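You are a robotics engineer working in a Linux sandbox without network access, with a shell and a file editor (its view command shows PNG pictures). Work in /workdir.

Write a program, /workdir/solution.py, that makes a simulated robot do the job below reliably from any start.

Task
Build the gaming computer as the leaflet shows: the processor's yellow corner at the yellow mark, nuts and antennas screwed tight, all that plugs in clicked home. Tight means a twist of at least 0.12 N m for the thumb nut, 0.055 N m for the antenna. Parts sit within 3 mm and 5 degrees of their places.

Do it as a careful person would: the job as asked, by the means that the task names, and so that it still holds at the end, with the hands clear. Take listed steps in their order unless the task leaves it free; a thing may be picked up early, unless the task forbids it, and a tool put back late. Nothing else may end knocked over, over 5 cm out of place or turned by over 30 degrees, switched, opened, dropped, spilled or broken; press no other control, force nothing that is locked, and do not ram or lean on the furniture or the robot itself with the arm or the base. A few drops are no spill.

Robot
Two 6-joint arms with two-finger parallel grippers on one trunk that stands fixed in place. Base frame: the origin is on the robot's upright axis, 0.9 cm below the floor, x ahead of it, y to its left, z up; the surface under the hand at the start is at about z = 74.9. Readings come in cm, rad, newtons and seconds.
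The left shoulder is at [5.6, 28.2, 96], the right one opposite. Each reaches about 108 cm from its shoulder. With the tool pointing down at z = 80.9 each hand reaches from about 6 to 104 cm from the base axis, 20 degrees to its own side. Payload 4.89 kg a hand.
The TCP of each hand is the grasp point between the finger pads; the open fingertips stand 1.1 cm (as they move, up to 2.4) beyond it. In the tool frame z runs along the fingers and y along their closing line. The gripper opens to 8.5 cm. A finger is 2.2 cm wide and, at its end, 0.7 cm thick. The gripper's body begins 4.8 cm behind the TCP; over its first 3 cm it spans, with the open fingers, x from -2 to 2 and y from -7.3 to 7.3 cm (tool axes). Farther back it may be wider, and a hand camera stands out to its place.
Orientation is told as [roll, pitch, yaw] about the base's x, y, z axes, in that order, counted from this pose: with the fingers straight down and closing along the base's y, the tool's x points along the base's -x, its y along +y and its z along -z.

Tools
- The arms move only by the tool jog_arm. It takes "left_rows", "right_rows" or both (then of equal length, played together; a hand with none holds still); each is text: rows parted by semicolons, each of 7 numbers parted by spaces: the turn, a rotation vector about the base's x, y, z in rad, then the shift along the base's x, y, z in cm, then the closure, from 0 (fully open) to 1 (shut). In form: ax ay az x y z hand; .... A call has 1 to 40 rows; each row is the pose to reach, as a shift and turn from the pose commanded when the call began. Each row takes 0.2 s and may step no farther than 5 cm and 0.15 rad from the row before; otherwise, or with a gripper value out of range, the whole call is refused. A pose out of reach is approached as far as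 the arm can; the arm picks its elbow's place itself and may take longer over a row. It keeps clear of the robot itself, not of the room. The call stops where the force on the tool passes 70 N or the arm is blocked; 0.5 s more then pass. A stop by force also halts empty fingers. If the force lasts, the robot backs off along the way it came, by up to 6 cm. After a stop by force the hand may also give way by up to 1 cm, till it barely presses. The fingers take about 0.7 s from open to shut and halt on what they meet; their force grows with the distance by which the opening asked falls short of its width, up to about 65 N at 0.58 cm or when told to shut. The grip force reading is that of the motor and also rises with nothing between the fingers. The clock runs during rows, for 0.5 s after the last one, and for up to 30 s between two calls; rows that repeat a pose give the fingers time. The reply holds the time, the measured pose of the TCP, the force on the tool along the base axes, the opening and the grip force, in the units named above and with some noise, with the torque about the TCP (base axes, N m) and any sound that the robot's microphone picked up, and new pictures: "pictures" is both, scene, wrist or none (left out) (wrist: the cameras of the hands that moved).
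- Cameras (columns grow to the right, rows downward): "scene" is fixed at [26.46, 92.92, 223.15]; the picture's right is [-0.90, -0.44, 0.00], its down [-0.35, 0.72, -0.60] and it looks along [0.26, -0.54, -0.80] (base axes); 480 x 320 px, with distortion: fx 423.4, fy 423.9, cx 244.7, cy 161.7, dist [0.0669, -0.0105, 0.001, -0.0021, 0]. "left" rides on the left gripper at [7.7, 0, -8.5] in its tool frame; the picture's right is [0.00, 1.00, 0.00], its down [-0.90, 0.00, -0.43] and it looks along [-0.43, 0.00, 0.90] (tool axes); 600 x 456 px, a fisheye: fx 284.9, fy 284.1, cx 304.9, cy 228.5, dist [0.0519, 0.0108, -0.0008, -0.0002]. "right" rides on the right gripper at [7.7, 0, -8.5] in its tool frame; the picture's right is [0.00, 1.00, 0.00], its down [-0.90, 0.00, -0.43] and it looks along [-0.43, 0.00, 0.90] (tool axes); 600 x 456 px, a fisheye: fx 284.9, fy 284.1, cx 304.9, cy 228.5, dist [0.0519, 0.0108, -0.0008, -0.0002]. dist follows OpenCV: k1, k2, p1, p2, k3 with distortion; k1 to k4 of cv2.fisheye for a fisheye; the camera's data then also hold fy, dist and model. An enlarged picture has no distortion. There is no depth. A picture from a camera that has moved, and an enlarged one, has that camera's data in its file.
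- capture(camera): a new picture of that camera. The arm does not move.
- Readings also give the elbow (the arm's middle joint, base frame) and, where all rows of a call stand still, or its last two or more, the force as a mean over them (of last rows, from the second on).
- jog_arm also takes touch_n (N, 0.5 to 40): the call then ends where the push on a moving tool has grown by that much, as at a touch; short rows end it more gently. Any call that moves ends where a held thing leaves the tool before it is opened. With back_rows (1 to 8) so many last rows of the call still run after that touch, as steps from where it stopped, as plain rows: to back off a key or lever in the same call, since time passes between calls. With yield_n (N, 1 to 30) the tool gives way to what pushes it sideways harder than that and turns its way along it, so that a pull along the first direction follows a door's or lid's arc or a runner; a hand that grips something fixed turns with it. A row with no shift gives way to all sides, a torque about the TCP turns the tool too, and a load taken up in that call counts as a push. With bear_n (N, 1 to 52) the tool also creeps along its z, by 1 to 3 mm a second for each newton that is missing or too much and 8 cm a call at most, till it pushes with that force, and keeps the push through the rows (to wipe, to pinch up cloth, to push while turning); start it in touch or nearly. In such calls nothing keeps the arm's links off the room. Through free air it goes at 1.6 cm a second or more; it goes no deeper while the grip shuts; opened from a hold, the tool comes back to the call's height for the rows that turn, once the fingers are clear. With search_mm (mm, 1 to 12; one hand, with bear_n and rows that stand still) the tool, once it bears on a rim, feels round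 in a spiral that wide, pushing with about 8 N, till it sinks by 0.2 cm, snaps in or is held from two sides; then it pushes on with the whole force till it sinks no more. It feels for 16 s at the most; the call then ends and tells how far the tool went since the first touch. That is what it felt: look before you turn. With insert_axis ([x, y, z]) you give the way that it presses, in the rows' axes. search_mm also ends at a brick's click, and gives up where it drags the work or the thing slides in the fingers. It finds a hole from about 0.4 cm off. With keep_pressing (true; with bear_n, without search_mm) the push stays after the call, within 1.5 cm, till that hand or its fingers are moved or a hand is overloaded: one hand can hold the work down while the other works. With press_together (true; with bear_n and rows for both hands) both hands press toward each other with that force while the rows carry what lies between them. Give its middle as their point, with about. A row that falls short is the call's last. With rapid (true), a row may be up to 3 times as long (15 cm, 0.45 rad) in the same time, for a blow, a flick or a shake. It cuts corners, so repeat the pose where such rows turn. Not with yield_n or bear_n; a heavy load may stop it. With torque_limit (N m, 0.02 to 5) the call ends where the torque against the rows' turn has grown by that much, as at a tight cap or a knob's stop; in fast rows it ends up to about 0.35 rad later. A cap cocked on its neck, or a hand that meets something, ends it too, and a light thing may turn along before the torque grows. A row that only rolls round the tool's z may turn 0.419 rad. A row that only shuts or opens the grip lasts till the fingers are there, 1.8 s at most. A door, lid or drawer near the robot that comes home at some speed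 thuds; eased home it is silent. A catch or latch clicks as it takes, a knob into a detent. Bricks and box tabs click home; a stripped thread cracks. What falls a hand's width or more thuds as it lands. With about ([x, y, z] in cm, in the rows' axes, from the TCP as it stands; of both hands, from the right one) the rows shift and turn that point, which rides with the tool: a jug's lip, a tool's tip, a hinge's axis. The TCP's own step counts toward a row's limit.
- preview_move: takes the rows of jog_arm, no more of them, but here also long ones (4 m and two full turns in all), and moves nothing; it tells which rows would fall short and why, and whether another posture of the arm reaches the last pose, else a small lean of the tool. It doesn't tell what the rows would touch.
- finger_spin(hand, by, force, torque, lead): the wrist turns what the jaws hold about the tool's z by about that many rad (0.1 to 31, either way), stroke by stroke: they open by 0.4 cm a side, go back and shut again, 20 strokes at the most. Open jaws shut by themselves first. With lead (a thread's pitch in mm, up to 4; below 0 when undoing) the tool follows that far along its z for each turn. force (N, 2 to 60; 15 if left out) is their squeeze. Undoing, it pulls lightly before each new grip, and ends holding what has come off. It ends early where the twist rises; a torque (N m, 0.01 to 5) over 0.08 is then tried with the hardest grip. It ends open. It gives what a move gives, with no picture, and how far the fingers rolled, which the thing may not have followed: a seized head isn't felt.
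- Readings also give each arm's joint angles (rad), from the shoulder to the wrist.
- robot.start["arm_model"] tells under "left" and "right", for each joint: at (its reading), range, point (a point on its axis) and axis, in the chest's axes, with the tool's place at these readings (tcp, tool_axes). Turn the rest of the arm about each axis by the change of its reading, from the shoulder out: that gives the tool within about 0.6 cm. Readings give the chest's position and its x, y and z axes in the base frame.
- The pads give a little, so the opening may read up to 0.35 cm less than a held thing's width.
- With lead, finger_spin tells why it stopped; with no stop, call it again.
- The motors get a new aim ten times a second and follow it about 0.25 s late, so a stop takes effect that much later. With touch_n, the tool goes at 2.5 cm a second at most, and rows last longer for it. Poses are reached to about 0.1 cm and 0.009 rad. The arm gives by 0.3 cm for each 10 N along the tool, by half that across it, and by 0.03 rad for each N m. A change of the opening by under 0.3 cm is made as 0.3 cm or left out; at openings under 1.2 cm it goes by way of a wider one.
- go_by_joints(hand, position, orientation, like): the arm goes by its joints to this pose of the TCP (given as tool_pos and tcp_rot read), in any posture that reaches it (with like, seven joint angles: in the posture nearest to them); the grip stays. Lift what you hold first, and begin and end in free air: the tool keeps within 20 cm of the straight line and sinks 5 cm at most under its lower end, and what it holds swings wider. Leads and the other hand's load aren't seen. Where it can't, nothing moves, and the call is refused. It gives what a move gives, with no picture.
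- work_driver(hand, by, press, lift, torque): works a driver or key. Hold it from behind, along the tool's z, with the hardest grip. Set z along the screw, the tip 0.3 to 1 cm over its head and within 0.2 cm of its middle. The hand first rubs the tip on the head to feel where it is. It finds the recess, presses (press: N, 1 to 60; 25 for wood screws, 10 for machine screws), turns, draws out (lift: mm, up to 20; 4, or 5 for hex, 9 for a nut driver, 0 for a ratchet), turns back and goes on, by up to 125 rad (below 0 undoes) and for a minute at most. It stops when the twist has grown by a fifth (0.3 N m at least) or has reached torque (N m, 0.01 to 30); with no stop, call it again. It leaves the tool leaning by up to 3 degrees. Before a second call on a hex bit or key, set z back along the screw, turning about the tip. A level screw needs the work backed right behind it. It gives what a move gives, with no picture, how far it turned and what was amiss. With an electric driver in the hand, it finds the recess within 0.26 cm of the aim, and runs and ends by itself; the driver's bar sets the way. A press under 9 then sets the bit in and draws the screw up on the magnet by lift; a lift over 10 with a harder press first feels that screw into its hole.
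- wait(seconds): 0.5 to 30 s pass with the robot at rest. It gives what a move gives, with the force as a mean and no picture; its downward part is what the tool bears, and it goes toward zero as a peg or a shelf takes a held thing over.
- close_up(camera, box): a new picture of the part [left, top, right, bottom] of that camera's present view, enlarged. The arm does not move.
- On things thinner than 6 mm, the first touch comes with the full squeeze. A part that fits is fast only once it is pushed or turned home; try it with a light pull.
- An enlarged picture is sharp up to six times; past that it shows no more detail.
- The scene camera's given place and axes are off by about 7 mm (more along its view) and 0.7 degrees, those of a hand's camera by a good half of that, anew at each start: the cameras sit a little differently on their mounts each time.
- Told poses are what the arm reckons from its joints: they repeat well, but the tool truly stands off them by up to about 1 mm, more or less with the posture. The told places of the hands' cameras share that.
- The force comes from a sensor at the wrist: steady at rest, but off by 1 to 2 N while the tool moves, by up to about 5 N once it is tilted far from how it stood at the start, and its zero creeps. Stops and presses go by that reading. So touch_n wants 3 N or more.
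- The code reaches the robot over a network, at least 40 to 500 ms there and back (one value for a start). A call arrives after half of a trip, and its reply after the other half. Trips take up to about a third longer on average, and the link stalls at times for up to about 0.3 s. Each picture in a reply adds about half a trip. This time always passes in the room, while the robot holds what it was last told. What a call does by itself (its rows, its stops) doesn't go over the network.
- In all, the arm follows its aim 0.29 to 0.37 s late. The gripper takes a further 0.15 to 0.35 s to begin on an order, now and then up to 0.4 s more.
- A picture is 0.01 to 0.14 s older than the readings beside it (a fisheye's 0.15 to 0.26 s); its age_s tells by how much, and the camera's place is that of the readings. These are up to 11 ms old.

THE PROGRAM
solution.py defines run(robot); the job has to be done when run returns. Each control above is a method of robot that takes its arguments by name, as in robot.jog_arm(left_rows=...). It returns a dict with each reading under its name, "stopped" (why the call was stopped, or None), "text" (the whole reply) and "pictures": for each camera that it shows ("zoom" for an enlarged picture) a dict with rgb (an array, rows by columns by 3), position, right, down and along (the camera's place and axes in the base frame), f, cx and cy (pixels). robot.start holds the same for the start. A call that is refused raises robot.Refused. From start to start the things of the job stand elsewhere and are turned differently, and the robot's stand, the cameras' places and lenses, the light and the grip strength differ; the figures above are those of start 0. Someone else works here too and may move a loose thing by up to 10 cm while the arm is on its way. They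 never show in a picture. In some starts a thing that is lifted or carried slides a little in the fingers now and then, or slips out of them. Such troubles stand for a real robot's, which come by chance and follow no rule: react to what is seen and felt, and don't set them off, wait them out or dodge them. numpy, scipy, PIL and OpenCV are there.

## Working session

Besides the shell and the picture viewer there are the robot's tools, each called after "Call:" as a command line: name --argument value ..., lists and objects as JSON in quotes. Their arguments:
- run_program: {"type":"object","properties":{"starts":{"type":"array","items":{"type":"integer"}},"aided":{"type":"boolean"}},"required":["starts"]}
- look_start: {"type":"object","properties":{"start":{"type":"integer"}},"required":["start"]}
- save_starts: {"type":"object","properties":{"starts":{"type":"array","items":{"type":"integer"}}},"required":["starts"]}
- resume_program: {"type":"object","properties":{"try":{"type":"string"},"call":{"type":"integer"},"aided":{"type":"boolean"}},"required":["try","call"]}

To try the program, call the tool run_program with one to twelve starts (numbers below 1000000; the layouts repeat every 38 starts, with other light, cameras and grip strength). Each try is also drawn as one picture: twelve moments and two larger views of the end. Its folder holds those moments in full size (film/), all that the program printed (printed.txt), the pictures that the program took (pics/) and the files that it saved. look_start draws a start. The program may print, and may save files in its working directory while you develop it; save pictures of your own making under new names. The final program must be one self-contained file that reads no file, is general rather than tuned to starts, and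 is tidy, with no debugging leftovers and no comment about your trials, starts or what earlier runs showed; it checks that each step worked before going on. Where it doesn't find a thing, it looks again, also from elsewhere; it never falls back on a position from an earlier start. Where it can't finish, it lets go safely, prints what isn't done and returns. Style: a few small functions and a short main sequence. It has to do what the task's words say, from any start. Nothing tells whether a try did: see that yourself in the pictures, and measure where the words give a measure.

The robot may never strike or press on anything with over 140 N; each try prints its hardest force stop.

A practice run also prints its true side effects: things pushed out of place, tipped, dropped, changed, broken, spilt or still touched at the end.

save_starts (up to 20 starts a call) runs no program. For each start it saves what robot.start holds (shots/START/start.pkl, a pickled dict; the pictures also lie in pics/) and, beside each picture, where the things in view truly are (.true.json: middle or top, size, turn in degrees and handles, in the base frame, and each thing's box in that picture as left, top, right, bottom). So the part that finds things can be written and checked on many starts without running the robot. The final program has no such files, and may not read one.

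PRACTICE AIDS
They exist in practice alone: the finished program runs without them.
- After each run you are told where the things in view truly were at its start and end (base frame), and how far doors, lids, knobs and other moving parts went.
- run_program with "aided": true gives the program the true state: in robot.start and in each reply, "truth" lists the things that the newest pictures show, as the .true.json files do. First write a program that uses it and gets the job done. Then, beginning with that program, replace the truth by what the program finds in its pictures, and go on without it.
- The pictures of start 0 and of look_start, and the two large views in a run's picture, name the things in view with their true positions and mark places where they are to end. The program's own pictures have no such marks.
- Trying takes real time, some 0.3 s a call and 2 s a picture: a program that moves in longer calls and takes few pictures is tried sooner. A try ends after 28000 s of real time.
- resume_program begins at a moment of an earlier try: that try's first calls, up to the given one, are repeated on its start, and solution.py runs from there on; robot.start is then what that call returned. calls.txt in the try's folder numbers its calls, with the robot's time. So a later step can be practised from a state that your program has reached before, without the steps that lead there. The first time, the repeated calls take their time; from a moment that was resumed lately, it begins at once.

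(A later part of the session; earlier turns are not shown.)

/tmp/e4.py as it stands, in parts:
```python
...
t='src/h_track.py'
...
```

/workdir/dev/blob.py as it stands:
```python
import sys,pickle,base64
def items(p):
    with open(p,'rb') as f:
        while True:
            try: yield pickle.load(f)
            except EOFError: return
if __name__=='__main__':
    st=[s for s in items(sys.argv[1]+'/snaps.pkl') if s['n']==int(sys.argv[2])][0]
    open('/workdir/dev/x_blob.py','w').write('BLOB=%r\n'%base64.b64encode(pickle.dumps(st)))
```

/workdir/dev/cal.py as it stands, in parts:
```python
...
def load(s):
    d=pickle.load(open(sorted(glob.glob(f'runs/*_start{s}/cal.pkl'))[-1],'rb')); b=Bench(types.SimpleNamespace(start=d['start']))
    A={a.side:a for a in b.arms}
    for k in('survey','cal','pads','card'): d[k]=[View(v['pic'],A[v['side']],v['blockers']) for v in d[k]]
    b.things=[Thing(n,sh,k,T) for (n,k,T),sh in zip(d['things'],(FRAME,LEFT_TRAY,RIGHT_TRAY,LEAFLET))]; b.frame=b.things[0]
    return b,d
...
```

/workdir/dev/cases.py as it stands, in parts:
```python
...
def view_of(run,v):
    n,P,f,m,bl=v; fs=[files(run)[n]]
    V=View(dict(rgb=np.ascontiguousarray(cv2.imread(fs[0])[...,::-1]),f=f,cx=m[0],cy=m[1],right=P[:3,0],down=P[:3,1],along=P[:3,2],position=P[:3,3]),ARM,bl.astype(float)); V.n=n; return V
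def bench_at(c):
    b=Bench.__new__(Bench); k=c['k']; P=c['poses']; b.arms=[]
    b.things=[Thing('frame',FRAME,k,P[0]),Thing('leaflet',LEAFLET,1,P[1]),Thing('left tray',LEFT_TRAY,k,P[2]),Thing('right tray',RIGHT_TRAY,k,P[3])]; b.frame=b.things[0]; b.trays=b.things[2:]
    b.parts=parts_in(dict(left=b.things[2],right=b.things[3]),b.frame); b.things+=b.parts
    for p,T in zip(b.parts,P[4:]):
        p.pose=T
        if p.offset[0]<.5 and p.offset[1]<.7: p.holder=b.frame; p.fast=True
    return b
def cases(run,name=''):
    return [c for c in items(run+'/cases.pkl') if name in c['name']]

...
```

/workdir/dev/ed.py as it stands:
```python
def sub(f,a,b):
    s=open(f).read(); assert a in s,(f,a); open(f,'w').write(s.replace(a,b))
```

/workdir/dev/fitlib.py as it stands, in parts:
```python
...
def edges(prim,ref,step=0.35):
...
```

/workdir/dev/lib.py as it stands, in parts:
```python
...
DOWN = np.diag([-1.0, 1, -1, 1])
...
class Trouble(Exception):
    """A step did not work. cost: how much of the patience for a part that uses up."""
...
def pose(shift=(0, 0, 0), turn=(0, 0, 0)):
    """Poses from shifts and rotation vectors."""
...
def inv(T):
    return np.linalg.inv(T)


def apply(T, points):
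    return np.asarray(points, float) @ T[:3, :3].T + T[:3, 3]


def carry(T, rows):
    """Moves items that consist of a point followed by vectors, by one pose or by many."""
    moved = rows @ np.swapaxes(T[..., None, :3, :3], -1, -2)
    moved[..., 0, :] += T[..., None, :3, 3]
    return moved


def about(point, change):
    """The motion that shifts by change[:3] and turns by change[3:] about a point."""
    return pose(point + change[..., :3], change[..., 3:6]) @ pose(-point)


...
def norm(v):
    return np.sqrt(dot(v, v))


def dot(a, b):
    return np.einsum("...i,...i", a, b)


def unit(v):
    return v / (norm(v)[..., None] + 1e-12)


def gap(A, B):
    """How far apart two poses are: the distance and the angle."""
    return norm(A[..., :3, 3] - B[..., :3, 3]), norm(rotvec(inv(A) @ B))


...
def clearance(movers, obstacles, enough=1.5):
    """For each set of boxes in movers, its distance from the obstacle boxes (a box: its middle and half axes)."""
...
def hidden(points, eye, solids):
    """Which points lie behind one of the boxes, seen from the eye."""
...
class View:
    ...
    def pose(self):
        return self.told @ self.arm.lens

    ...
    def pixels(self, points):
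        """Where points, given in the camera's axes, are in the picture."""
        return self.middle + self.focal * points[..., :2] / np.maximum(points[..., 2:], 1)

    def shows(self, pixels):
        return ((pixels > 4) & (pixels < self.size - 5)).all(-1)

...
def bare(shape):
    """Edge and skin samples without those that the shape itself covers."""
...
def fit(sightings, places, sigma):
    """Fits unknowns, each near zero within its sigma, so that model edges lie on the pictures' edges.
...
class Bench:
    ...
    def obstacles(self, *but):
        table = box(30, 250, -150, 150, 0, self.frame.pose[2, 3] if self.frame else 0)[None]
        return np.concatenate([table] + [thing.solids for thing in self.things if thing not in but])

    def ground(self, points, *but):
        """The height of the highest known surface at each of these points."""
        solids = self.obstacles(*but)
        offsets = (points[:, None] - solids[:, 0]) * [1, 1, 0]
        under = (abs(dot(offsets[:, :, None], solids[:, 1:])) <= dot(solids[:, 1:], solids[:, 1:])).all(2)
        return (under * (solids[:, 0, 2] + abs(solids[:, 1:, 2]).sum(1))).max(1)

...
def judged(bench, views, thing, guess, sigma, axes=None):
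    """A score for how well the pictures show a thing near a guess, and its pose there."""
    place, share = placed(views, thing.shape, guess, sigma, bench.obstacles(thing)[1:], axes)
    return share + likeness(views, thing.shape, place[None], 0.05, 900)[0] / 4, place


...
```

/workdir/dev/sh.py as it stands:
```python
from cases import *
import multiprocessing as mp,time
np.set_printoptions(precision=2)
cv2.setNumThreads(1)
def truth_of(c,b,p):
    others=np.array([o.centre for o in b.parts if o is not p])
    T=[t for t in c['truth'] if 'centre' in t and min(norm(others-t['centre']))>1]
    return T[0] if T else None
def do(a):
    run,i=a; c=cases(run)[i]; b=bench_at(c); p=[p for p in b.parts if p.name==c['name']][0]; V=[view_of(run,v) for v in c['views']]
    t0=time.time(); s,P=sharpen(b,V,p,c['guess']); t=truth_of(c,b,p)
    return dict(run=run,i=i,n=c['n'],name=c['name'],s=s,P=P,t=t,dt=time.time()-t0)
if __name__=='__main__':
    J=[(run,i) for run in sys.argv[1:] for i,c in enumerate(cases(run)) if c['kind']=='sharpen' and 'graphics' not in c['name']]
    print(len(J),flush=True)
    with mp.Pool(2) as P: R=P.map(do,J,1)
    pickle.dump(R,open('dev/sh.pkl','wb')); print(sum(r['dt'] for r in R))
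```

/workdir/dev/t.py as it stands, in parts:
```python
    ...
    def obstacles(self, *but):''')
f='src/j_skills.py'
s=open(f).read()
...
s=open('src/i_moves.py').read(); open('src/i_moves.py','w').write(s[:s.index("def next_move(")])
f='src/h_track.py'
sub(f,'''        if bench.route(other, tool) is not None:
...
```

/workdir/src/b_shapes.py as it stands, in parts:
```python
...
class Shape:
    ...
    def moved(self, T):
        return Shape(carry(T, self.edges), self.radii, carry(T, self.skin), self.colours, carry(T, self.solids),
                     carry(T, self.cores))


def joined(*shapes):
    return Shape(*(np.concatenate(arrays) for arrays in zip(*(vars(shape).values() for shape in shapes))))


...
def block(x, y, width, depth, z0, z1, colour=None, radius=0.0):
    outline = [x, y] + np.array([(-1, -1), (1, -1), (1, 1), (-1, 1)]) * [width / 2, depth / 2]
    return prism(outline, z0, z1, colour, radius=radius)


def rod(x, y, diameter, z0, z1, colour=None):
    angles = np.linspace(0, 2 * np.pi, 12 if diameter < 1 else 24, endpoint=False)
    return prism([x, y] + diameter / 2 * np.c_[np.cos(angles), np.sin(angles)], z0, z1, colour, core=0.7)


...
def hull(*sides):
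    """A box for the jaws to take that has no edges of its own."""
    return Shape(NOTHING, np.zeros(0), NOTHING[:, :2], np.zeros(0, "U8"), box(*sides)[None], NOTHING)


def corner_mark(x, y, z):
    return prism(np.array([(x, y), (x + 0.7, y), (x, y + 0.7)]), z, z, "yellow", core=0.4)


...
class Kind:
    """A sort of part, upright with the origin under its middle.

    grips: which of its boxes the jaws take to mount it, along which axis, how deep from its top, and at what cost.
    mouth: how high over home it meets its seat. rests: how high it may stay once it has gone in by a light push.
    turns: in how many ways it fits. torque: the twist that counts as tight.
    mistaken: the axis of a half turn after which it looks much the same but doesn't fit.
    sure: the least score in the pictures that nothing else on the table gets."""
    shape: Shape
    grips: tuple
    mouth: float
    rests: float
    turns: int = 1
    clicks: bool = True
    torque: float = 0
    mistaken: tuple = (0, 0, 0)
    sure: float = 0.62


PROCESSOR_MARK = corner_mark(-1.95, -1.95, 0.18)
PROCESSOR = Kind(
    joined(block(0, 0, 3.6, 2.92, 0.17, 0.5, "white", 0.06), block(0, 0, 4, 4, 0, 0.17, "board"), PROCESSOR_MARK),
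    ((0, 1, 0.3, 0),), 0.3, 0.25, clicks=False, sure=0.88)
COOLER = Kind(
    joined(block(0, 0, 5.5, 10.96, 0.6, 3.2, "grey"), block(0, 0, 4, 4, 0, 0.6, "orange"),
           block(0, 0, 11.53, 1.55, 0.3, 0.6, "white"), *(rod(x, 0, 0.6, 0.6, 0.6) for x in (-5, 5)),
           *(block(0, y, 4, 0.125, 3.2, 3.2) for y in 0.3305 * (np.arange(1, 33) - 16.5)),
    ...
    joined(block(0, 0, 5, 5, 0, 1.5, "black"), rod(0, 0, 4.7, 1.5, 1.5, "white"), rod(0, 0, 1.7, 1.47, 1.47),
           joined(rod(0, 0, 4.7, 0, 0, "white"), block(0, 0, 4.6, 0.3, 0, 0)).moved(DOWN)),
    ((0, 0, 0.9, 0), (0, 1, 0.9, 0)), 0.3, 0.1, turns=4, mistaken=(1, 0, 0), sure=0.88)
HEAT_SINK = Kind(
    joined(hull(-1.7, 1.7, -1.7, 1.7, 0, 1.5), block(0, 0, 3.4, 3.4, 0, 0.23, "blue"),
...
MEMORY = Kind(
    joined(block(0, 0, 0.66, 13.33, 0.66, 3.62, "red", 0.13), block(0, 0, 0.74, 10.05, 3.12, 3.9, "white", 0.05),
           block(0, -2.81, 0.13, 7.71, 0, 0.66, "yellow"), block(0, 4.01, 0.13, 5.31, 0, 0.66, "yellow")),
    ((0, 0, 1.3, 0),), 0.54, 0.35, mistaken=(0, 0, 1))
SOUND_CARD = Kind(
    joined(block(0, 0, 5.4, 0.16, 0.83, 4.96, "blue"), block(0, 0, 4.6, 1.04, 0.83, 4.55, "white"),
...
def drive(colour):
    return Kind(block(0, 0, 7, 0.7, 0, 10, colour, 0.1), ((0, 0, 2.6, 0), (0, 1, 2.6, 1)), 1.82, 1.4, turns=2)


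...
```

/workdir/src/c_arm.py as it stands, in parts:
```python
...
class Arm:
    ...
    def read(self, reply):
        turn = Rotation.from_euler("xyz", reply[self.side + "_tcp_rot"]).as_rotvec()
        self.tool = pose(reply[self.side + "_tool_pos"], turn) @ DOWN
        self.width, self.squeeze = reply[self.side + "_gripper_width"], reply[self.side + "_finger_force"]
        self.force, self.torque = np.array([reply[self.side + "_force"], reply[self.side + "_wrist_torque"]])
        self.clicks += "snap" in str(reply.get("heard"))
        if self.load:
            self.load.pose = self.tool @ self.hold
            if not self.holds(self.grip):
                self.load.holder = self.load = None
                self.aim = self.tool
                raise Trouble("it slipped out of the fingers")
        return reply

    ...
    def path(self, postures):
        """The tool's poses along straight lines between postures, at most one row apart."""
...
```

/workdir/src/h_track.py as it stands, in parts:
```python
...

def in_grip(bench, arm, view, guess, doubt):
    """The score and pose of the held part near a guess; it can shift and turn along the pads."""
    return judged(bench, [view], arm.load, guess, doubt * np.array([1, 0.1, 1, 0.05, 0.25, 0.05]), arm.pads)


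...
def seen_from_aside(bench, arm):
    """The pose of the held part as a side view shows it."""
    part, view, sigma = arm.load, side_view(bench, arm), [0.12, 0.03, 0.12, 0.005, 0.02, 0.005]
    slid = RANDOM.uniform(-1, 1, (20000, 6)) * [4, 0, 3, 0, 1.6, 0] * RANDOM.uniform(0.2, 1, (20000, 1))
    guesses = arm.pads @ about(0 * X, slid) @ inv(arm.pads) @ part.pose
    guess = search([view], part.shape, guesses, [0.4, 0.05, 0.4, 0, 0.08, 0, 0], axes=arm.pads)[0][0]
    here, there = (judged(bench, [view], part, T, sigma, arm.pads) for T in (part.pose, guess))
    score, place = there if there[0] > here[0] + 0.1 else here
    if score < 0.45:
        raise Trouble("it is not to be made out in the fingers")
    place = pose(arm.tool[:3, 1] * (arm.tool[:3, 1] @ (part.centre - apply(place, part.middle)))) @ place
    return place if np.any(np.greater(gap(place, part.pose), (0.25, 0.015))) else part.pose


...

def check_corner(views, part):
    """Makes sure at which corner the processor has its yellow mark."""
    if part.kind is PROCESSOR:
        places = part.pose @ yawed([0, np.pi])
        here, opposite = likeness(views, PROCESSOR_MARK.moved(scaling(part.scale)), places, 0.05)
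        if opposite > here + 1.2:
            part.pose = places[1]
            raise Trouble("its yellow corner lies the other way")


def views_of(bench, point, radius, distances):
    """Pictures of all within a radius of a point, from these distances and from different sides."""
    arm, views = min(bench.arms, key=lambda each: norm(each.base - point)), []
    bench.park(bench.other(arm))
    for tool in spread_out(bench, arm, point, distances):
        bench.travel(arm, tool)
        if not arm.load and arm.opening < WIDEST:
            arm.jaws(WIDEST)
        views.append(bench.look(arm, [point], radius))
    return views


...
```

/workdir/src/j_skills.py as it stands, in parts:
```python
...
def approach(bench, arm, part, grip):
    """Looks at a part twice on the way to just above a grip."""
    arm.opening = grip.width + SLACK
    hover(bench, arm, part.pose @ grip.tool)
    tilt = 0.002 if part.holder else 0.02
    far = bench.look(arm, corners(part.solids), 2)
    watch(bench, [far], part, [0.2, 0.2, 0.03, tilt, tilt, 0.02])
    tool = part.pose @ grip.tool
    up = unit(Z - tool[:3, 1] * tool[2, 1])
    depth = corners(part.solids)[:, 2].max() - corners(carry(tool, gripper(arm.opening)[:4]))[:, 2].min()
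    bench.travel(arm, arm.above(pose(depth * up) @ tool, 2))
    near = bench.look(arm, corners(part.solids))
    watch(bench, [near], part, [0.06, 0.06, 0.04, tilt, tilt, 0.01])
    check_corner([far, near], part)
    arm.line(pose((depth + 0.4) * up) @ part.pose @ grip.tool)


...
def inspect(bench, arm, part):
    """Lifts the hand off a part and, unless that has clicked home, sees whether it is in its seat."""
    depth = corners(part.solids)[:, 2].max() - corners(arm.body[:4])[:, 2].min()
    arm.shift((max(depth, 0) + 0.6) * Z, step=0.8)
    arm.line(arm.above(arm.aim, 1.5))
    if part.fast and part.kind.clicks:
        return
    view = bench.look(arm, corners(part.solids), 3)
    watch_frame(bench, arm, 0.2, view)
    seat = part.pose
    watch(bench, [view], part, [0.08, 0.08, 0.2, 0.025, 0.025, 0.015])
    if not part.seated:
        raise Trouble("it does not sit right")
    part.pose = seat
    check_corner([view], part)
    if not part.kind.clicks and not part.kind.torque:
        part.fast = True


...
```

View /workdir/dev/m.png

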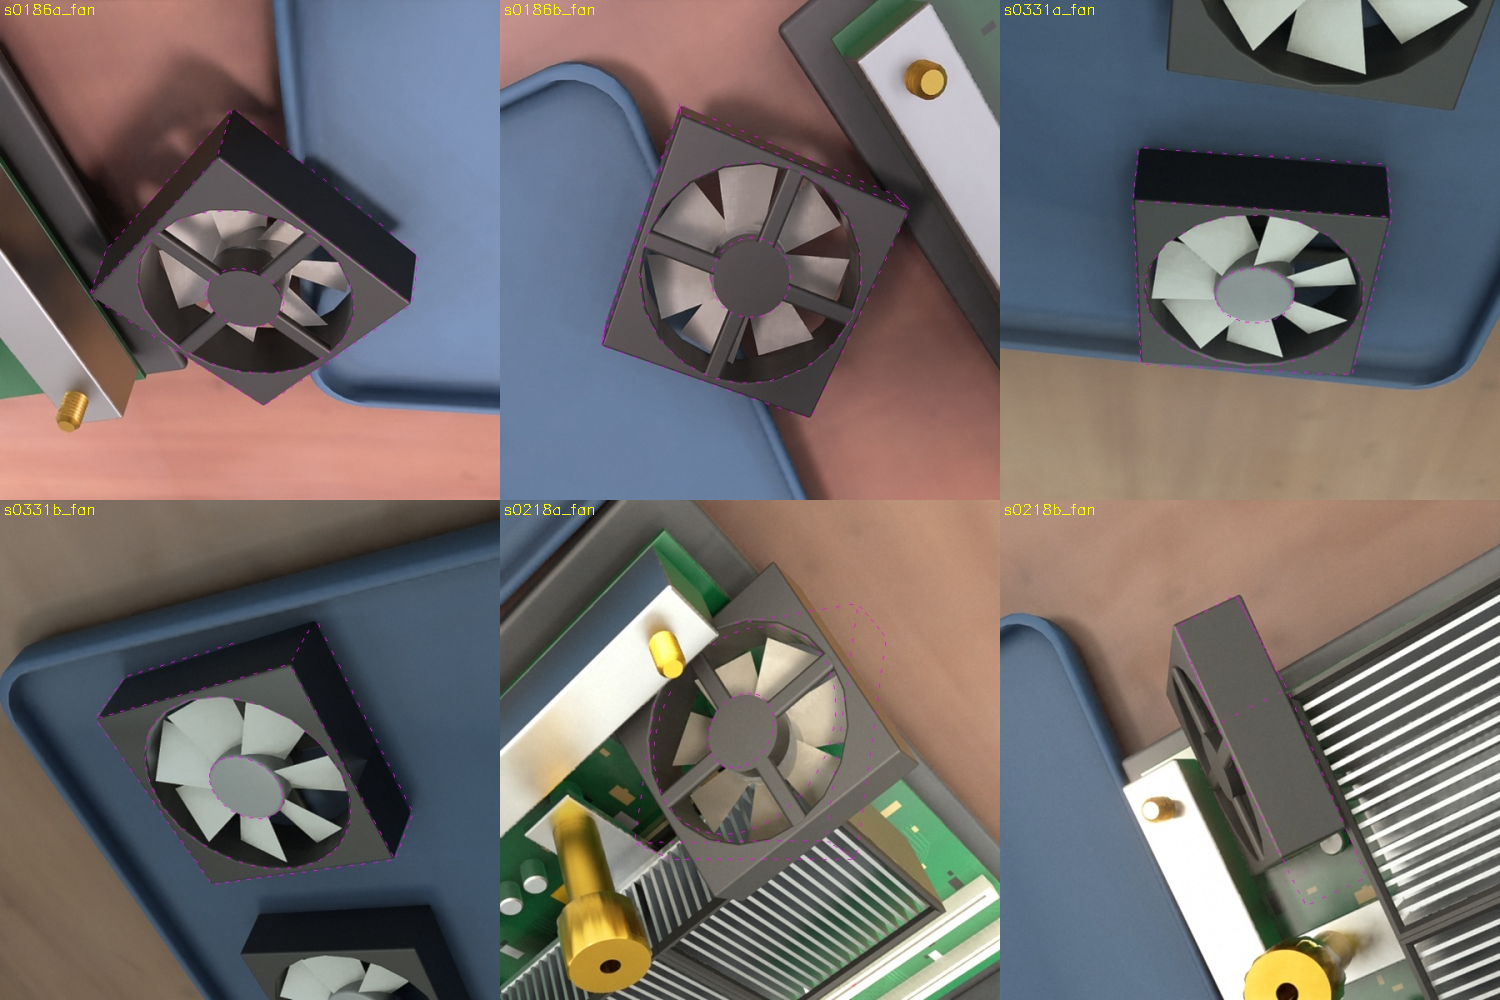

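```bash
cd /workdir; cat dev/ed.py dev/build.py; cat > dev/tt.py <<'E'
from cases import *
np.set_printoptions(precision=2)
TT={'processor':(Z,[((-1.8,-1.78,.18),(-1.0,-1.78,.18))]),
'stick':(Z,[((x,.8,.25),(x,1.6,.25)) for x in(-.08,.08)]),
'drive':(X,[((-1.8,y,7.8),(1.8,y,7.8)) for y in(-.36,.36)]),
'fan':(X,[((-2.1,0,1.51),(2.1,0,1.51)),((-1.5,-1.5,-.01),(1.5,1.5,-.01))])}
def mottled(b,view,part,place,lines):
    bl=np.concatenate([view.blockers,b.obstacles(part)[1:],carry(place,part.shape.cores)])
    for ends in lines:
        line=apply(place,np.linspace(*ends,30)*part.scale); px=view.pixels(apply(inv(view.pose),line))
        if view.shows(px).all() and not hidden(line,view.pose[:3,3],bl).any():
            c,r=np.rint(px).astype(int).T; return norm(view.image[r,c].std(0))
    return np.nan
for run in sys.argv[2:]:
  out=[]
  for c in [c for c in cases(run,sys.argv[1]) if c['kind'] in os.environ.get('K','watch')][:6]:
    b=bench_at(c); p=[p for p in b.parts if p.name==c['name']][0]; V=[view_of(run,v) for v in c['views']]
    s,P=judged(b,V,p,c.get('guess',p.pose),c['sigma'] if c['sigma'] is not None else [.2,.2,.2,.02,.02,.02]); ax,L=TT[sys.argv[1]]; F=about(p.middle,np.r_[0,0,0,ax]*np.pi)
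    if s>.6: out+=['%.1f/%.1f'%(mottled(b,v,p,P,L),mottled(b,v,p,P@F,L)) for v in V]
  print(run[5:],*out,flush=True)
E
cat dev/sh.out; OMP_NUM_THREADS=1 python dev/tt.py processor runs/022_start*; OMP_NUM_THREADS=1 python dev/tt.py drive runs/022_start1*;
```

```text
def sub(f,a,b):
    s=open(f).read(); assert a in s,(f,a); open(f,'w').write(s.replace(a,b))
import sys,glob
extra=sys.argv[1:]
src=''.join(open(f).read() for f in sorted(glob.glob('/workdir/src/*.py')))
open('/workdir/dev/lib.py','w').write(src)
open('/workdir/solution.py','w').write(src.rstrip()+'\n'+''.join('\n\n'+open(f).read() for f in extra))
385
022_start10 3.3/0.1 3.4/0.1 3.4/0.1
022_start11 3.0/0.1 3.6/0.2 3.3/0.1 3.5/0.2 nan/nan
022_start14 3.1/0.1 3.3/0.2 2.7/0.2 2.8/0.3 2.9/nan 3.0/0.1
022_start15 2.9/0.1 3.4/0.1 nan/nan
022_start17 3.1/0.0 3.5/0.3 3.1/0.0 3.5/0.1 3.2/nan
022_start2 2.8/0.1 2.9/0.2 2.6/0.1
022_start20 2.7/0.1 3.3/0.1 2.9/0.0
022_start22 3.0/0.1 3.5/0.1 nan/nan
022_start4 3.0/0.1 3.3/0.1 3.2/0.1
022_start5 3.2/0.1 3.3/0.2 3.1/0.2
022_start6 3.1/0.1 3.2/0.1 1.9/0.1
022_start7 2.6/0.0 3.0/0.1 3.1/nan
022_start10 4.1/0.1 4.2/0.1 2.3/0.2 2.7/0.2 3.2/0.2
022_start11 4.0/0.2 4.2/0.2 2.7/0.5 3.4/0.4 3.8/0.3 4.4/0.3
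022_start14 3.8/0.2 3.7/0.2 nan/nan nan/nan nan/nan nan/nan
022_start15 3.4/0.2 3.9/0.2 2.2/0.2 2.4/0.1 2.9/0.1 3.7/0.1
022_start17
```

```bash
cd /workdir; export OMP_NUM_THREADS=1; python dev/tt.py fan runs/022_start1* runs/023_start13; python dev/tt.py stick runs/022_start1[01]; K=sharpen python dev/tt.py stick runs/023_start{0,17,18,23,24,9};  K=sharpen python dev/tt.py drive runs/023_start{6,21,24,9}; cat dev/sh.out
```

```text
022_start10 4.9/5.0 5.6/5.6 4.8/6.3 4.4/6.4
022_start11 4.7/4.2 5.2/4.9 4.1/5.3 4.0/5.7
022_start14 4.7/4.6 5.2/5.1 5.5/4.9 4.1/5.7 3.6/6.1
022_start15 4.6/4.7 5.3/5.5 3.9/5.9 3.9/6.5
022_start17 5.7/3.6 5.6/4.0 4.0/6.1 4.0/6.6
023_start13 4.5/3.8 4.5/3.5 0.1/4.4 0.3/4.2 0.1/3.4 0.8/nan
022_start10 nan/nan nan/nan nan/nan nan/nan
022_start11 nan/nan nan/nan nan/nan nan/nan
023_start0 0.2/2.3 0.1/1.6 0.1/3.1 0.0/2.4 0.2/2.4 0.3/1.3 3.8/0.0 1.9/0.2 0.2/3.0 0.1/1.4 3.2/0.1 2.1/0.0
023_start17 0.1/3.6 0.1/4.2 0.1/1.1 0.1/2.6 3.4/0.1 3.8/0.1 2.9/0.0 2.1/0.1 2.0/0.1 4.0/0.1 1.3/0.1 4.9/0.0
023_start18 nan/nan nan/nan nan/nan nan/nan
023_start23 nan/nan 0.2/0.8 0.5/4.6 0.2/7.1 2.1/0.4 3.5/0.1 4.1/0.5 6.8/0.1 0.8/0.2 3.2/0.1 5.5/0.3 2.5/0.3
023_start24 0.3/1.0 0.2/0.9 0.1/2.4 0.1/6.1 1.1/0.0 4.1/0.0 1.2/0.3 2.0/0.0 0.0/1.2 0.0/4.0 0.1/2.6 0.0/2.0
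023_start9 0.1/2.8 0.3/2.2 0.1/3.5 0.1/5.6 2.2/0.1 3.0/0.1 3.4/0.1 4.3/0.1 2.4/0.1 3.0/0.1
023_start6 0.3/0.9 0.0/0.1 0.4/2.5 0.1/0.2
023_start21 0.3/1.5 0.1/nan 0.2/2.6 0.2/1.0
023_start24 0.8/0.1 1.7/0.3 3.5/0.1 2.8/0.3
023_start9 1.8/0.6 0.6/0.6 2.6/0.2 4.1/nan
385
```

```bash
cd /workdir; cat > /tmp/e.py <<'E'
import sys; sys.path.insert(0,'dev')
from ed import sub
f='src/b_shapes.py'
sub(f,'''    mistaken: the axis of a half turn after which it looks much the same but doesn't fit.
''','''    mistaken: the axis of a half turn after which it looks much the same but doesn't fit.
    telltales: lines on it that cross a mark, a notch, lettering or blades, and are plain after that half turn.
''')
sub(f,'''    mistaken: tuple = (0, 0, 0)
''','''    mistaken: tuple = (0, 0, 0)
    telltales: tuple = ()
''')
sub(f,'''PROCESSOR_MARK = corner_mark(-1.95, -1.95, 0.18)
PROCESSOR = Kind(
    joined(block(0, 0, 3.6, 2.92, 0.17, 0.5, "white", 0.06), block(0, 0, 4, 4, 0, 0.17, "board"), PROCESSOR_MARK),
    ((0, 1, 0.3, 0),), 0.3, 0.25, clicks=False, sure=0.88)
''','''PROCESSOR = Kind(
    joined(block(0, 0, 3.6, 2.92, 0.17, 0.5, "white", 0.06), block(0, 0, 4, 4, 0, 0.17, "board"),
           corner_mark(-1.95, -1.95, 0.18)),
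    ((0, 1, 0.3, 0),), 0.3, 0.25, clicks=False, sure=0.88,
    mistaken=(0, 0, 1), telltales=([(-1.8, -1.78, 0.18), (-1, -1.78, 0.18)],))
''')
sub(f,'''           joined(rod(0, 0, 4.7, 0, 0, "white"), block(0, 0, 4.6, 0.3, 0, 0)).moved(DOWN)),
    ((0, 0, 0.9, 0), (0, 1, 0.9, 0)), 0.3, 0.1, turns=4, mistaken=(1, 0, 0), sure=0.88)
''','''           joined(rod(0, 0, 4.7, 0, 0, "white"), rod(0, 0, 1.7, 0, 0)).moved(DOWN)),
    ((0, 0, 0.9, 0), (0, 1, 0.9, 0)), 0.3, 0.1, turns=4, sure=0.88,
    mistaken=(1, 0, 0), telltales=([(-2.1, 0, 1.51), (2.1, 0, 1.51)], [(-1.5, -1.5, -0.01), (1.5, 1.5, -0.01)]))
''')
sub(f,'''    joined(block(0, 0, 0.66, 13.33, 0.66, 3.62, "red", 0.13), block(0, 0, 0.74, 10.05, 3.12, 3.9, "white", 0.05),
           block(0, -2.81, 0.13, 7.71, 0, 0.66, "yellow"), block(0, 4.01, 0.13, 5.31, 0, 0.66, "yellow")),
    ((0, 0, 1.3, 0),), 0.54, 0.35, mistaken=(0, 0, 1))
''','''    joined(block(0, 0, 0.66, 13.33, 0.66, 3.62, "red", 0.13), hull(-0.37, 0.37, -5, 5, 0, 3.9),
           block(0, 0, 0.74, 10.05, 3.12, 3.9, "white", 0.05),
           block(0, -2.81, 0.13, 7.71, 0, 0.66, "yellow"), block(0, 4.01, 0.13, 5.31, 0, 0.66, "yellow")),
    ((0, 0, 1.3, 0),), 0.54, 0.35,
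    mistaken=(0, 0, 1), telltales=tuple([(x, 0.8, 0.25), (x, 1.6, 0.25)] for x in (-0.08, 0.08)))
''')
sub(f,'''1.82, 1.4, turns=2)
''','''1.82, 1.4, turns=2,
                mistaken=(1, 0, 0), telltales=tuple([(-1.8, y, 7.8), (1.8, y, 7.8)] for y in (-0.36, 0.36)))
''')
f='src/c_arm.py'
sub(f,'''                self.load.holder = self.load = None
''','''                self.load.pose = pose(-60 * Z) @ self.load.pose  # out of the way until it is found
                self.load.holder = self.load = None
''')
f='src/h_track.py'
s=open(f).read(); a=s.index('def check_corner'); b=s.index('def views_of'); s=s[:a]+s[b:]
s=s.replace('''def in_grip(''','''def mottle(bench, view, part, place):
    """How much the colour varies along a telltale of a part at this pose; NaN if the picture shows none."""
    blockers = np.concatenate([view.blockers, bench.obstacles(part), carry(place, part.shape.cores)])
    for ends in part.kind.telltales:
        line = apply(place, np.linspace(*ends, 30) * part.scale)
        pixels = view.pixels(apply(inv(view.pose), line))
        if view.shows(pixels).all() and not hidden(line, view.pose[:3, 3], blockers).any():
            columns, rows = np.rint(pixels).astype(int).T
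            return norm(view.image[rows, columns].std(0))
    return np.nan


def right_way(bench, views, part, place):
    """This pose of a part, or the one half a turn from it if its telltale is seen there."""
    seen = np.array([[mottle(bench, view, part, T) for T in (place, place @ part.flip)] for view in views])
    here, there = seen[np.isfinite(seen).all(1)].sum(0)
    return place @ part.flip if there > 2.5 * here + 0.5 else place


def check_way(bench, views, part):
    place = right_way(bench, views, part, part.pose)
    if place is not part.pose:
        part.pose = place
        raise Trouble("it lies the other way round")


def in_grip(''')
s=s.replace('''    return place if np.any(np.greater(gap(place, part.pose), (0.25, 0.015))) else part.pose
''','''    moved = np.any(np.greater(gap(place, part.pose), (0.25, 0.015)))
    return right_way(bench, [view], part, place if moved else part.pose)
''')
open(f,'w').write(s)
f='src/j_skills.py'
sub(f,'check_corner([far, near], part)','check_way(bench, [far, near], part)')
sub(f,'check_corner([view], part)','check_way(bench, [view], part)')
E
python /tmp/e.py; cat dev/sh.out
```

```text
385
```

```bash
cd /workdir; for i in $(seq 56); do [ $(wc -l < dev/sh.out) -gt 1 ] && break; sleep 10; done; cat dev/sh.out; ps aux | grep sh.py | head
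```

```text
385
agent     9616  0.0  0.0   7696  3212 ?        S    18:24   0:00 timeout 3000 python dev/sh.py runs/023_start0 runs/023_start10 runs/023_start13 runs/023_start17 runs/023_start18 runs/023_start21 runs/023_start23 runs/023_start24 runs/023_start6 runs/023_start9
agent     9961  0.0  0.0   4320  2640 ?        S    18:38   0:00 grep sh.py
```

```bash
cd /workdir; cat > dev/sh2.py <<'E'
from cases import *
np.set_printoptions(precision=2)
R=pickle.load(open('dev/sh.pkl','rb')); C={}
rows=[]
for r in R:
    if r['run'] not in C: C={r['run']:cases(r['run'])}
    c=C[r['run']][r['i']]; b=bench_at(c); p=[p for p in b.parts if p.name==c['name']][0]; P=r['P']
    eyes=[v[1][:3,3] for v in c['views']]; dist=norm(eyes[0]-apply(P,p.middle))
    sk=carry(P,bare(p.shape)[1]); vis=[]
    for v in c['views']:
        e=v[1][:3,3]; w=np.maximum(dot(unit(e-sk[:,0]),sk[:,1]),0); vis.append(1-hidden(sk[:,0],e,np.concatenate([b.obstacles(p),v[4]]))@w/w.sum())
    pts=apply(P,p.shape.edges[:,0]); h=pts[:,2]-b.ground(pts,p)
    cores=np.concatenate([b.obstacles()[:1]]+[carry(t.pose,t.shape.cores) for t in b.things if t is not p])
    pen=clearance(carry(P,p.shape.cores)[None],cores,3)[0]
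    err=norm(apply(P,p.middle)-r['t']['centre']) if r['t'] else -1
    if dist<30 and r['s']>.5: rows.append((c['name'].split()[-1],-r['s'],'%s %4d s %.2f err %5.2f tilt %3.0f/%s vis %s h %.2f pen %.2f'%(r['run'][-2:],r['n'],r['s'],err,np.degrees(np.arccos(P[2,2].clip(-1,1))),r['t'] and r['t'].get('tilt'),np.array(vis),h.min(),pen)))
for r in sorted(rows): print(r[0],r[2])
E
for i in $(seq 56); do [ $(wc -l < dev/sh.out) -gt 1 ] && break; sleep 10; done; cat dev/sh.out; python dev/sh2.py
```

```text
385
2144.133653640747
antenna t9  675 s 0.88 err  0.13 tilt   1/0 vis [1. 1.] h -0.57 pen 0.01
antenna 18  428 s 0.82 err  0.13 tilt  90/90 vis [1. 1.] h 0.11 pen 0.22
antenna t9  671 s 0.68 err  0.02 tilt   1/0 vis [1. 1.] h -0.45 pen 0.13
antenna 24  872 s 0.62 err 33.73 tilt  91/0 vis [0.42 0.75] h -0.74 pen -0.06
antenna 18  385 s 0.61 err 26.08 tilt  63/90 vis [0.74 0.75] h -2.02 pen -1.31
card 21  372 s 0.93 err -1.00 tilt  34/None vis [1.   0.26] h -5.92 pen -0.11
cooler 21  229 s 1.03 err -1.00 tilt   7/None vis [1.   0.98] h 0.01 pen -0.00
cooler t6   87 s 1.03 err  0.16 tilt   8/8 vis [1. 1.] h 0.03 pen 0.02
cooler 23  160 s 0.96 err  0.09 tilt   0/0 vis [1. 1.] h -0.02 pen -0.02
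cooler 18   99 s 0.91 err  0.12 tilt   0/0 vis [0.98 0.99] h -1.14 pen -0.46
cooler 17  126 s 0.87 err  0.04 tilt   0/0 vis [1. 1.] h 0.12 pen -0.02
cooler 18   89 s 0.84 err  0.10 tilt   0/0 vis [0.99 0.99] h -1.17 pen -0.46
cooler 13  128 s 0.78 err  0.07 tilt   0/0 vis [1. 1.] h 0.02 pen 0.02
drive 21  500 s 1.37 err -1.00 tilt  90/None vis [1. 1.] h -7.48 pen -0.14
drive t0  815 s 1.22 err  0.06 tilt   0/0 vis [1. 1.] h 0.04 pen 0.04
drive t9  601 s 1.19 err -1.00 tilt   0/None vis [1.  0.7] h 0.05 pen 0.05
drive t0  654 s 1.14 err  0.06 tilt  94/94 vis [1.   0.96] h -0.01 pen -0.03
drive t0  704 s 1.11 err  0.12 tilt   0/0 vis [1. 1.] h 0.06 pen 0.06
drive t0  741 s 1.10 err  0.09 tilt   0/0 vis [1. 1.] h 0.08 pen 0.08
drive 17  469 s 1.06 err  0.05 tilt   0/0 vis [0.88 0.86] h -1.83 pen -1.28
drive 10  677 s 1.06 err  0.10 tilt  61/61 vis [1. 1.] h -0.18 pen -0.37
drive 24  778 s 1.05 err -1.00 tilt  89/None vis [1. 1.] h 0.03 pen -0.02
drive t6  416 s 1.04 err -1.00 tilt  93/None vis [1.   0.99] h 0.14 pen 0.13
drive t0  556 s 0.95 err  0.10 tilt   0/0 vis [0.94 1.  ] h -0.02 pen -0.02
drive t0  778 s 0.89 err  0.09 tilt   0/0 vis [1. 1.] h 0.10 pen 0.10
fan 13  186 s 1.01 err  0.13 tilt   1/180 vis [1. 1.] h 0.21 pen 0.04
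fan t9  331 s 1.01 err  0.15 tilt   1/0 vis [1. 1.] h 0.01 pen 0.01
fan 24  276 s 0.96 err  0.11 tilt   8/8 vis [1. 1.] h -0.02 pen -0.03
fan 24  260 s 0.87 err  0.15 tilt   9/8 vis [1. 1.] h -0.06 pen -0.07
fan 24  252 s 0.86 err  0.09 tilt   8/8 vis [1. 1.] h -0.02 pen -0.03
fan t0  244 s 0.79 err  0.05 tilt 115/115 vis [0.95 0.89] h 0.03 pen 0.03
fan t0  235 s 0.71 err 23.87 tilt  71/115 vis [0.75 1.  ] h -1.89 pen -0.53
fan 17  223 s 0.68 err 21.55 tilt 120/0 vis [0.91 0.96] h -2.80 pen -1.42
fan t0  262 s 0.68 err 24.48 tilt  52/115 vis [1. 1.] h -1.36 pen -0.85
fan 17  232 s 0.66 err 21.44 tilt 107/0 vis [0.2  0.24] h -22.46 pen -1.17
fan t0  279 s 0.59 err 20.42 tilt  62/115 vis [0.62 1.  ] h -0.11 pen -0.06
fan 17  227 s 0.58 err 21.44 tilt 119/0 vis [1.   0.98] h -2.72 pen -1.38
fan 10  321 s 0.57 err 13.29 tilt  46/0 vis [1. 1.] h -0.57 pen -0.41
fan 17  189 s 0.55 err 19.89 tilt 122/0 vis [1.   0.84] h -2.47 pen -1.41
fan 10  312 s 0.54 err 16.70 tilt 121/0 vis [0.33 0.86] h -4.26 pen -2.56
fan 17  205 s 0.53 err 17.39 tilt  56/0 vis [0.99 0.76] h -2.48 pen -1.13
fan t0  226 s 0.50 err 15.13 tilt 157/115 vis [0.02 0.02] h -3.84 pen -1.51
fan t0  230 s 0.50 err 26.22 tilt 101/115 vis [0.7  0.98] h -2.27 pen -0.65
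key 17  522 s 1.07 err -1.00 tilt  90/None vis [0.89 1.  ] h 0.02 pen 0.02
module t6  174 s 1.10 err  0.15 tilt  90/90 vis [1.   0.98] h 0.10 pen 0.10
module 10  441 s 0.80 err  0.06 tilt  88/90 vis [0.56 0.66] h -0.69 pen -0.14
module 10  405 s 0.79 err  0.08 tilt  88/90 vis [0.73 0.77] h -0.03 pen -0.04
module 10  478 s 0.67 err  0.04 tilt  89/90 vis [0.72 0.62] h -0.07 pen -0.07
module 10  460 s 0.62 err  0.06 tilt  89/90 vis [0.55 0.37] h -0.04 pen -0.05
nut t9  196 s 1.28 err  0.14 tilt   0/0 vis [1. 1.] h 0.09 pen 0.09
nut t0  110 s 1.24 err  0.10 tilt   0/0 vis [1. 1.] h 0.02 pen 0.02
nut t9  192 s 1.17 err  0.13 tilt   1/0 vis [1. 1.] h 0.11 pen 0.11
nut 10  200 s 1.14 err  0.15 tilt   0/0 vis [1. 1.] h 0.08 pen 0.08
nut 24  220 s 1.02 err  0.10 tilt  55/56 vis [1. 1.] h -0.07 pen -0.07
nut 24  111 s 1.01 err  0.10 tilt  83/83 vis [1. 1.] h -0.06 pen -0.04
nut 24  232 s 0.90 err  0.11 tilt  55/56 vis [1.   0.98] h -0.05 pen -0.05
nut 24  196 s 0.85 err  0.01 tilt  56/56 vis [1.   0.29] h -0.30 pen -0.09
nut 24  143 s 0.82 err  0.03 tilt  83/83 vis [1. 1.] h -0.07 pen 0.02
nut 24  151 s 0.67 err  0.16 tilt  83/83 vis [1. 1.] h -0.23 pen -0.16
processor 10   83 s 1.27 err -1.00 tilt   1/None vis [0. 0.] h -0.73 pen -0.39
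processor 23   43 s 1.27 err  0.05 tilt   0/0 vis [1. 1.] h -0.01 pen -0.01
processor 24   44 s 1.22 err  0.19 tilt   0/0 vis [1. 1.] h 0.80 pen 0.00
processor t0   43 s 1.16 err  0.07 tilt   1/0 vis [1. 1.] h -0.00 pen -0.00
processor t6   43 s 1.13 err  0.11 tilt   2/0 vis [1. 1.] h 0.66 pen -0.06
processor 23   63 s 1.12 err  0.08 tilt   1/0 vis [0.95 0.9 ] h -3.46 pen -0.01
processor 13   63 s 1.12 err  0.06 tilt  58/58 vis [0.96 0.98] h -0.04 pen -0.01
processor 23   81 s 1.11 err  0.06 tilt   0/0 vis [0.8 1. ] h -1.17 pen -0.01
processor 23   97 s 1.11 err  0.08 tilt   2/0 vis [0.84 1.  ] h -1.25 pen -0.09
processor 23  116 s 1.09 err  0.05 tilt   0/0 vis [1. 1.] h 0.01 pen 0.01
processor 21  179 s 1.09 err 14.92 tilt  33/180 vis [0. 0.] h -2.23 pen -1.05
processor 10   43 s 1.09 err 10.06 tilt   2/155 vis [0. 0.] h -1.12 pen -0.27
processor 21   43 s 1.07 err  0.28 tilt 180/0 vis [0.45 1.  ] h -2.62 pen -0.30
processor 18   43 s 1.05 err  0.11 tilt  10/10 vis [0.84 1.  ] h 0.07 pen 0.05
processor t9  109 s 1.02 err 31.53 tilt 174/168 vis [0.21 0.18] h -0.80 pen -0.24
processor 17   68 s 1.02 err  0.04 tilt  55/55 vis [0.7 1. ] h -0.99 pen 0.05
processor 21  169 s 0.98 err 14.75 tilt  22/180 vis [ 0. -0.] h -2.04 pen -0.74
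processor t9   65 s 0.98 err 31.67 tilt 175/167 vis [0.13 0.12] h -0.80 pen -0.19
processor 10   63 s 0.96 err -1.00 tilt 179/None vis [ 0. -0.] h -0.63 pen -0.34
processor 10  135 s 0.95 err -1.00 tilt 180/None vis [0.97 0.27] h -2.02 pen 0.02
processor t9   80 s 0.94 err 31.50 tilt 172/167 vis [0.05 0.05] h -0.96 pen -0.20
processor t9  123 s 0.93 err 31.51 tilt 178/168 vis [0.16 0.14] h -0.84 pen -0.17
processor t9  137 s 0.91 err 31.44 tilt 178/168 vis [0.36 0.33] h -0.57 pen -0.19
processor t9   51 s 0.89 err 31.84 tilt 176/167 vis [0.2 0.2] h -1.22 pen -0.22
processor t9   94 s 0.88 err 31.61 tilt 176/167 vis [0.23 0.22] h -0.93 pen -0.21
processor 10  102 s 0.85 err -1.00 tilt 177/None vis [0.16 0.  ] h -1.71 pen -0.37
processor 13   44 s 0.83 err 26.75 tilt  13/58 vis [0.06 0.05] h -1.75 pen -0.55
processor 21  207 s 0.83 err 22.81 tilt 165/180 vis [0.46 0.47] h -0.80 pen -0.55
processor 21  161 s 0.72 err 14.71 tilt 147/180 vis [0.15 0.  ] h -2.32 pen -1.15
processor 10  127 s 0.72 err -1.00 tilt 172/None vis [0.28 0.23] h -0.92 pen -0.40
processor 21  131 s 0.72 err 13.91 tilt 129/180 vis [0.83 0.35] h -2.77 pen -1.52
processor t9  152 s 0.71 err 30.30 tilt 179/168 vis [0.89 0.91] h -0.62 pen -0.17
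processor 17   52 s 0.69 err 16.93 tilt   6/55 vis [0.   0.01] h -2.12 pen -0.52
processor 21  197 s 0.68 err 22.68 tilt 179/180 vis [0.01 0.  ] h -0.98 pen -0.05
processor 21  153 s 0.65 err 14.74 tilt 147/180 vis [0.02 0.14] h -2.41 pen -1.08
processor 21  187 s 0.64 err 27.58 tilt 172/180 vis [0.16 0.18] h -0.90 pen -0.22
processor 13   54 s 0.62 err 34.66 tilt 167/58 vis [0. 0.] h -1.94 pen -0.71
processor 10   94 s 0.55 err -1.00 tilt 116/None vis [0.5  0.84] h -2.75 pen -1.16
processor t9   43 s 0.53 err 30.22 tilt 175/167 vis [0.96 0.65] h -1.57 pen -0.34
processor 17   60 s 0.53 err 36.04 tilt 161/55 vis [0.52 0.47] h -3.29 pen -0.77
processor 17   44 s 0.51 err 27.02 tilt 161/55 vis [0.2  0.25] h -1.65 pen -0.73
sink t6  130 s 1.08 err  0.18 tilt  22/21 vis [1. 1.] h -0.02 pen -0.05
sink 21  285 s 1.04 err -1.00 tilt   1/None vis [1. 1.] h -0.07 pen -0.07
sink 23  204 s 0.94 err  0.08 tilt   0/0 vis [1. 1.] h -0.00 pen -0.00
sink 18  150 s 0.77 err  0.11 tilt 180/180 vis [1. 1.] h 0.01 pen 0.01
sink 18  158 s 0.64 err  0.93 tilt 113/180 vis [0.99 1.  ] h -0.87 pen -0.90
stick 17  256 s 1.20 err  0.10 tilt  90/90 vis [1. 1.] h 0.02 pen 0.02
stick 17  276 s 1.14 err  0.11 tilt  89/90 vis [1. 1.] h 0.01 pen 0.01
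stick 17  312 s 1.08 err  0.10 tilt  90/90 vis [1. 1.] h 0.03 pen 0.03
stick 17  320 s 1.07 err  0.10 tilt  89/90 vis [1. 1.] h 0.06 pen 0.05
stick t0  361 s 1.06 err  0.06 tilt  90/90 vis [1.   0.99] h -0.55 pen -0.04
stick t9  434 s 1.04 err  0.09 tilt  92/92 vis [1.   0.82] h 0.17 pen 0.17
stick 17  336 s 1.03 err  0.10 tilt  90/90 vis [1. 1.] h 0.01 pen 0.01
stick 23  307 s 1.03 err  0.06 tilt  94/94 vis [1. 1.] h 0.06 pen 0.04
stick 17  296 s 1.03 err  0.12 tilt  90/90 vis [1. 1.] h 0.04 pen 0.04
stick t0  385 s 1.03 err  0.05 tilt  90/90 vis [1.   0.99] h -0.55 pen -0.04
stick t0  313 s 1.02 err  0.08 tilt  90/90 vis [1.   0.99] h -0.57 pen -0.05
stick t0  393 s 0.99 err  0.06 tilt  90/90 vis [1.   0.99] h -0.55 pen -0.03
stick 23  332 s 0.98 err  0.07 tilt  94/94 vis [1. 1.] h 0.08 pen 0.06
stick 24  464 s 0.98 err  0.04 tilt  93/92 vis [1. 1.] h -0.02 pen -0.04
stick 23  316 s 0.98 err  0.06 tilt  94/94 vis [1. 1.] h 0.07 pen 0.06
stick 24  489 s 0.98 err  0.05 tilt  93/92 vis [1. 1.] h -0.06 pen -0.08
stick 23  299 s 0.98 err  0.05 tilt  94/94 vis [1. 1.] h 0.07 pen 0.05
stick 24  497 s 0.98 err  0.06 tilt  93/92 vis [0.97 1.  ] h -0.06 pen -0.08
stick 24  481 s 0.98 err  0.05 tilt  93/92 vis [1.   0.97] h -0.03 pen -0.04
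stick t0  353 s 0.96 err  0.02 tilt  92/90 vis [1. 1.] h -0.54 pen -0.00
stick 24  455 s 0.96 err  0.07 tilt  93/92 vis [1. 1.] h -0.06 pen -0.08
stick t0  369 s 0.96 err  0.10 tilt  90/90 vis [1. 1.] h -0.57 pen -0.10
stick 17  344 s 0.94 err  0.11 tilt  91/90 vis [1. 1.] h 0.05 pen 0.05
stick 17  328 s 0.93 err  0.09 tilt  91/90 vis [1. 1.] h 0.01 pen 0.01
stick t0  333 s 0.91 err  0.03 tilt  90/90 vis [1. 1.] h -0.52 pen -0.01
stick 24  406 s 0.90 err  0.06 tilt  82/82 vis [1.   0.99] h 0.03 pen 0.01
stick 23  278 s 0.90 err  0.04 tilt  87/87 vis [1. 1.] h 0.02 pen 0.00
stick t9  463 s 0.89 err  0.09 tilt  93/92 vis [1.   0.83] h 0.09 pen 0.09
stick t0  377 s 0.89 err  0.04 tilt  90/90 vis [1.   0.99] h -0.53 pen -0.05
stick 23  258 s 0.89 err  0.10 tilt  78/78 vis [0.99 0.99] h 0.05 pen 0.01
stick 24  426 s 0.88 err  0.14 tilt  85/85 vis [1. 1.] h -0.01 pen -0.01
stick t0  299 s 0.87 err  0.02 tilt  90/90 vis [1.   0.99] h -0.52 pen -0.02
stick 17  304 s 0.86 err  0.14 tilt  90/90 vis [1. 1.] h 0.08 pen 0.08
stick 23  324 s 0.86 err  0.06 tilt  95/94 vis [1. 1.] h 0.05 pen 0.03
stick 24  446 s 0.84 err  0.12 tilt  93/92 vis [1. 1.] h -0.07 pen -0.09
stick 23  340 s 0.84 err  0.05 tilt  94/94 vis [1. 1.] h 0.06 pen 0.04
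stick t9  491 s 0.84 err  0.09 tilt  92/92 vis [1.   0.72] h 0.09 pen 0.09
stick t9  448 s 0.82 err  0.07 tilt  93/92 vis [1.   0.67] h 0.08 pen 0.08
stick t9  420 s 0.82 err  0.09 tilt  93/92 vis [1.   0.78] h 0.13 pen 0.13
stick 24  473 s 0.81 err  0.15 tilt  92/92 vis [1. 1.] h 0.03 pen 0.02
stick 23  249 s 0.81 err  0.13 tilt  78/78 vis [1.   0.97] h -0.10 pen -0.02
stick t9  477 s 0.81 err  0.06 tilt  94/92 vis [1.   0.75] h 0.06 pen 0.06
stick 18  213 s 0.81 err  0.08 tilt   0/0 vis [0.89 0.89] h -0.63 pen -0.63
stick t9  385 s 0.80 err  0.09 tilt  92/92 vis [1.   0.61] h 0.10 pen 0.10
stick t9  406 s 0.80 err  0.08 tilt  94/92 vis [1.   0.77] h 0.11 pen 0.10
stick 18  221 s 0.69 err  0.10 tilt   0/0 vis [0.88 0.95] h -0.62 pen -0.62
```

```bash
cd /workdir; cat > dev/crop.py <<'E'
from cases import *
from sh import truth_of
ims=[]
for arg in sys.argv[1:]:
    run,word,k=arg.split(':'); run='runs/'+run.replace('_','_start'); got=[]
    for c in cases(run,word):
        if c['kind'] not in('spot','sharpen'): continue
        b=bench_at(c); p=[p for p in b.parts if p.name==c['name']][0]; t=truth_of(c,b,p)
        if not t or t.get('tilt',0)<float(os.environ.get('TILT',0)): continue
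        for v in c['views']:
            V=view_of(run,v); l=apply(inv(V.pose),t['centre']); px=V.pixels(l)
            if V.shows(px) and v[0] not in [g[1] for g in got]:
                s=int(V.focal/l[2]*norm(p.size)*1.6); got.append((s,v[0],cv2.resize(cv2.getRectSubPix(V.rgb[...,::-1].copy(),(s,s),tuple(map(float,px))),(300,300))))
    ims+=[g[2] for g in sorted(got,key=lambda g:-g[0])[:int(k)]]
while len(ims)%4: ims.append(0*ims[0])
cv2.imwrite('dev/m.png',np.vstack([np.hstack(ims[i:i+4]) for i in range(0,len(ims),4)]))
E
TILT=100 python dev/crop.py 023_9:processor:2 023_10:processor:2 023_21:processor:4
```

```text
(no output)
```

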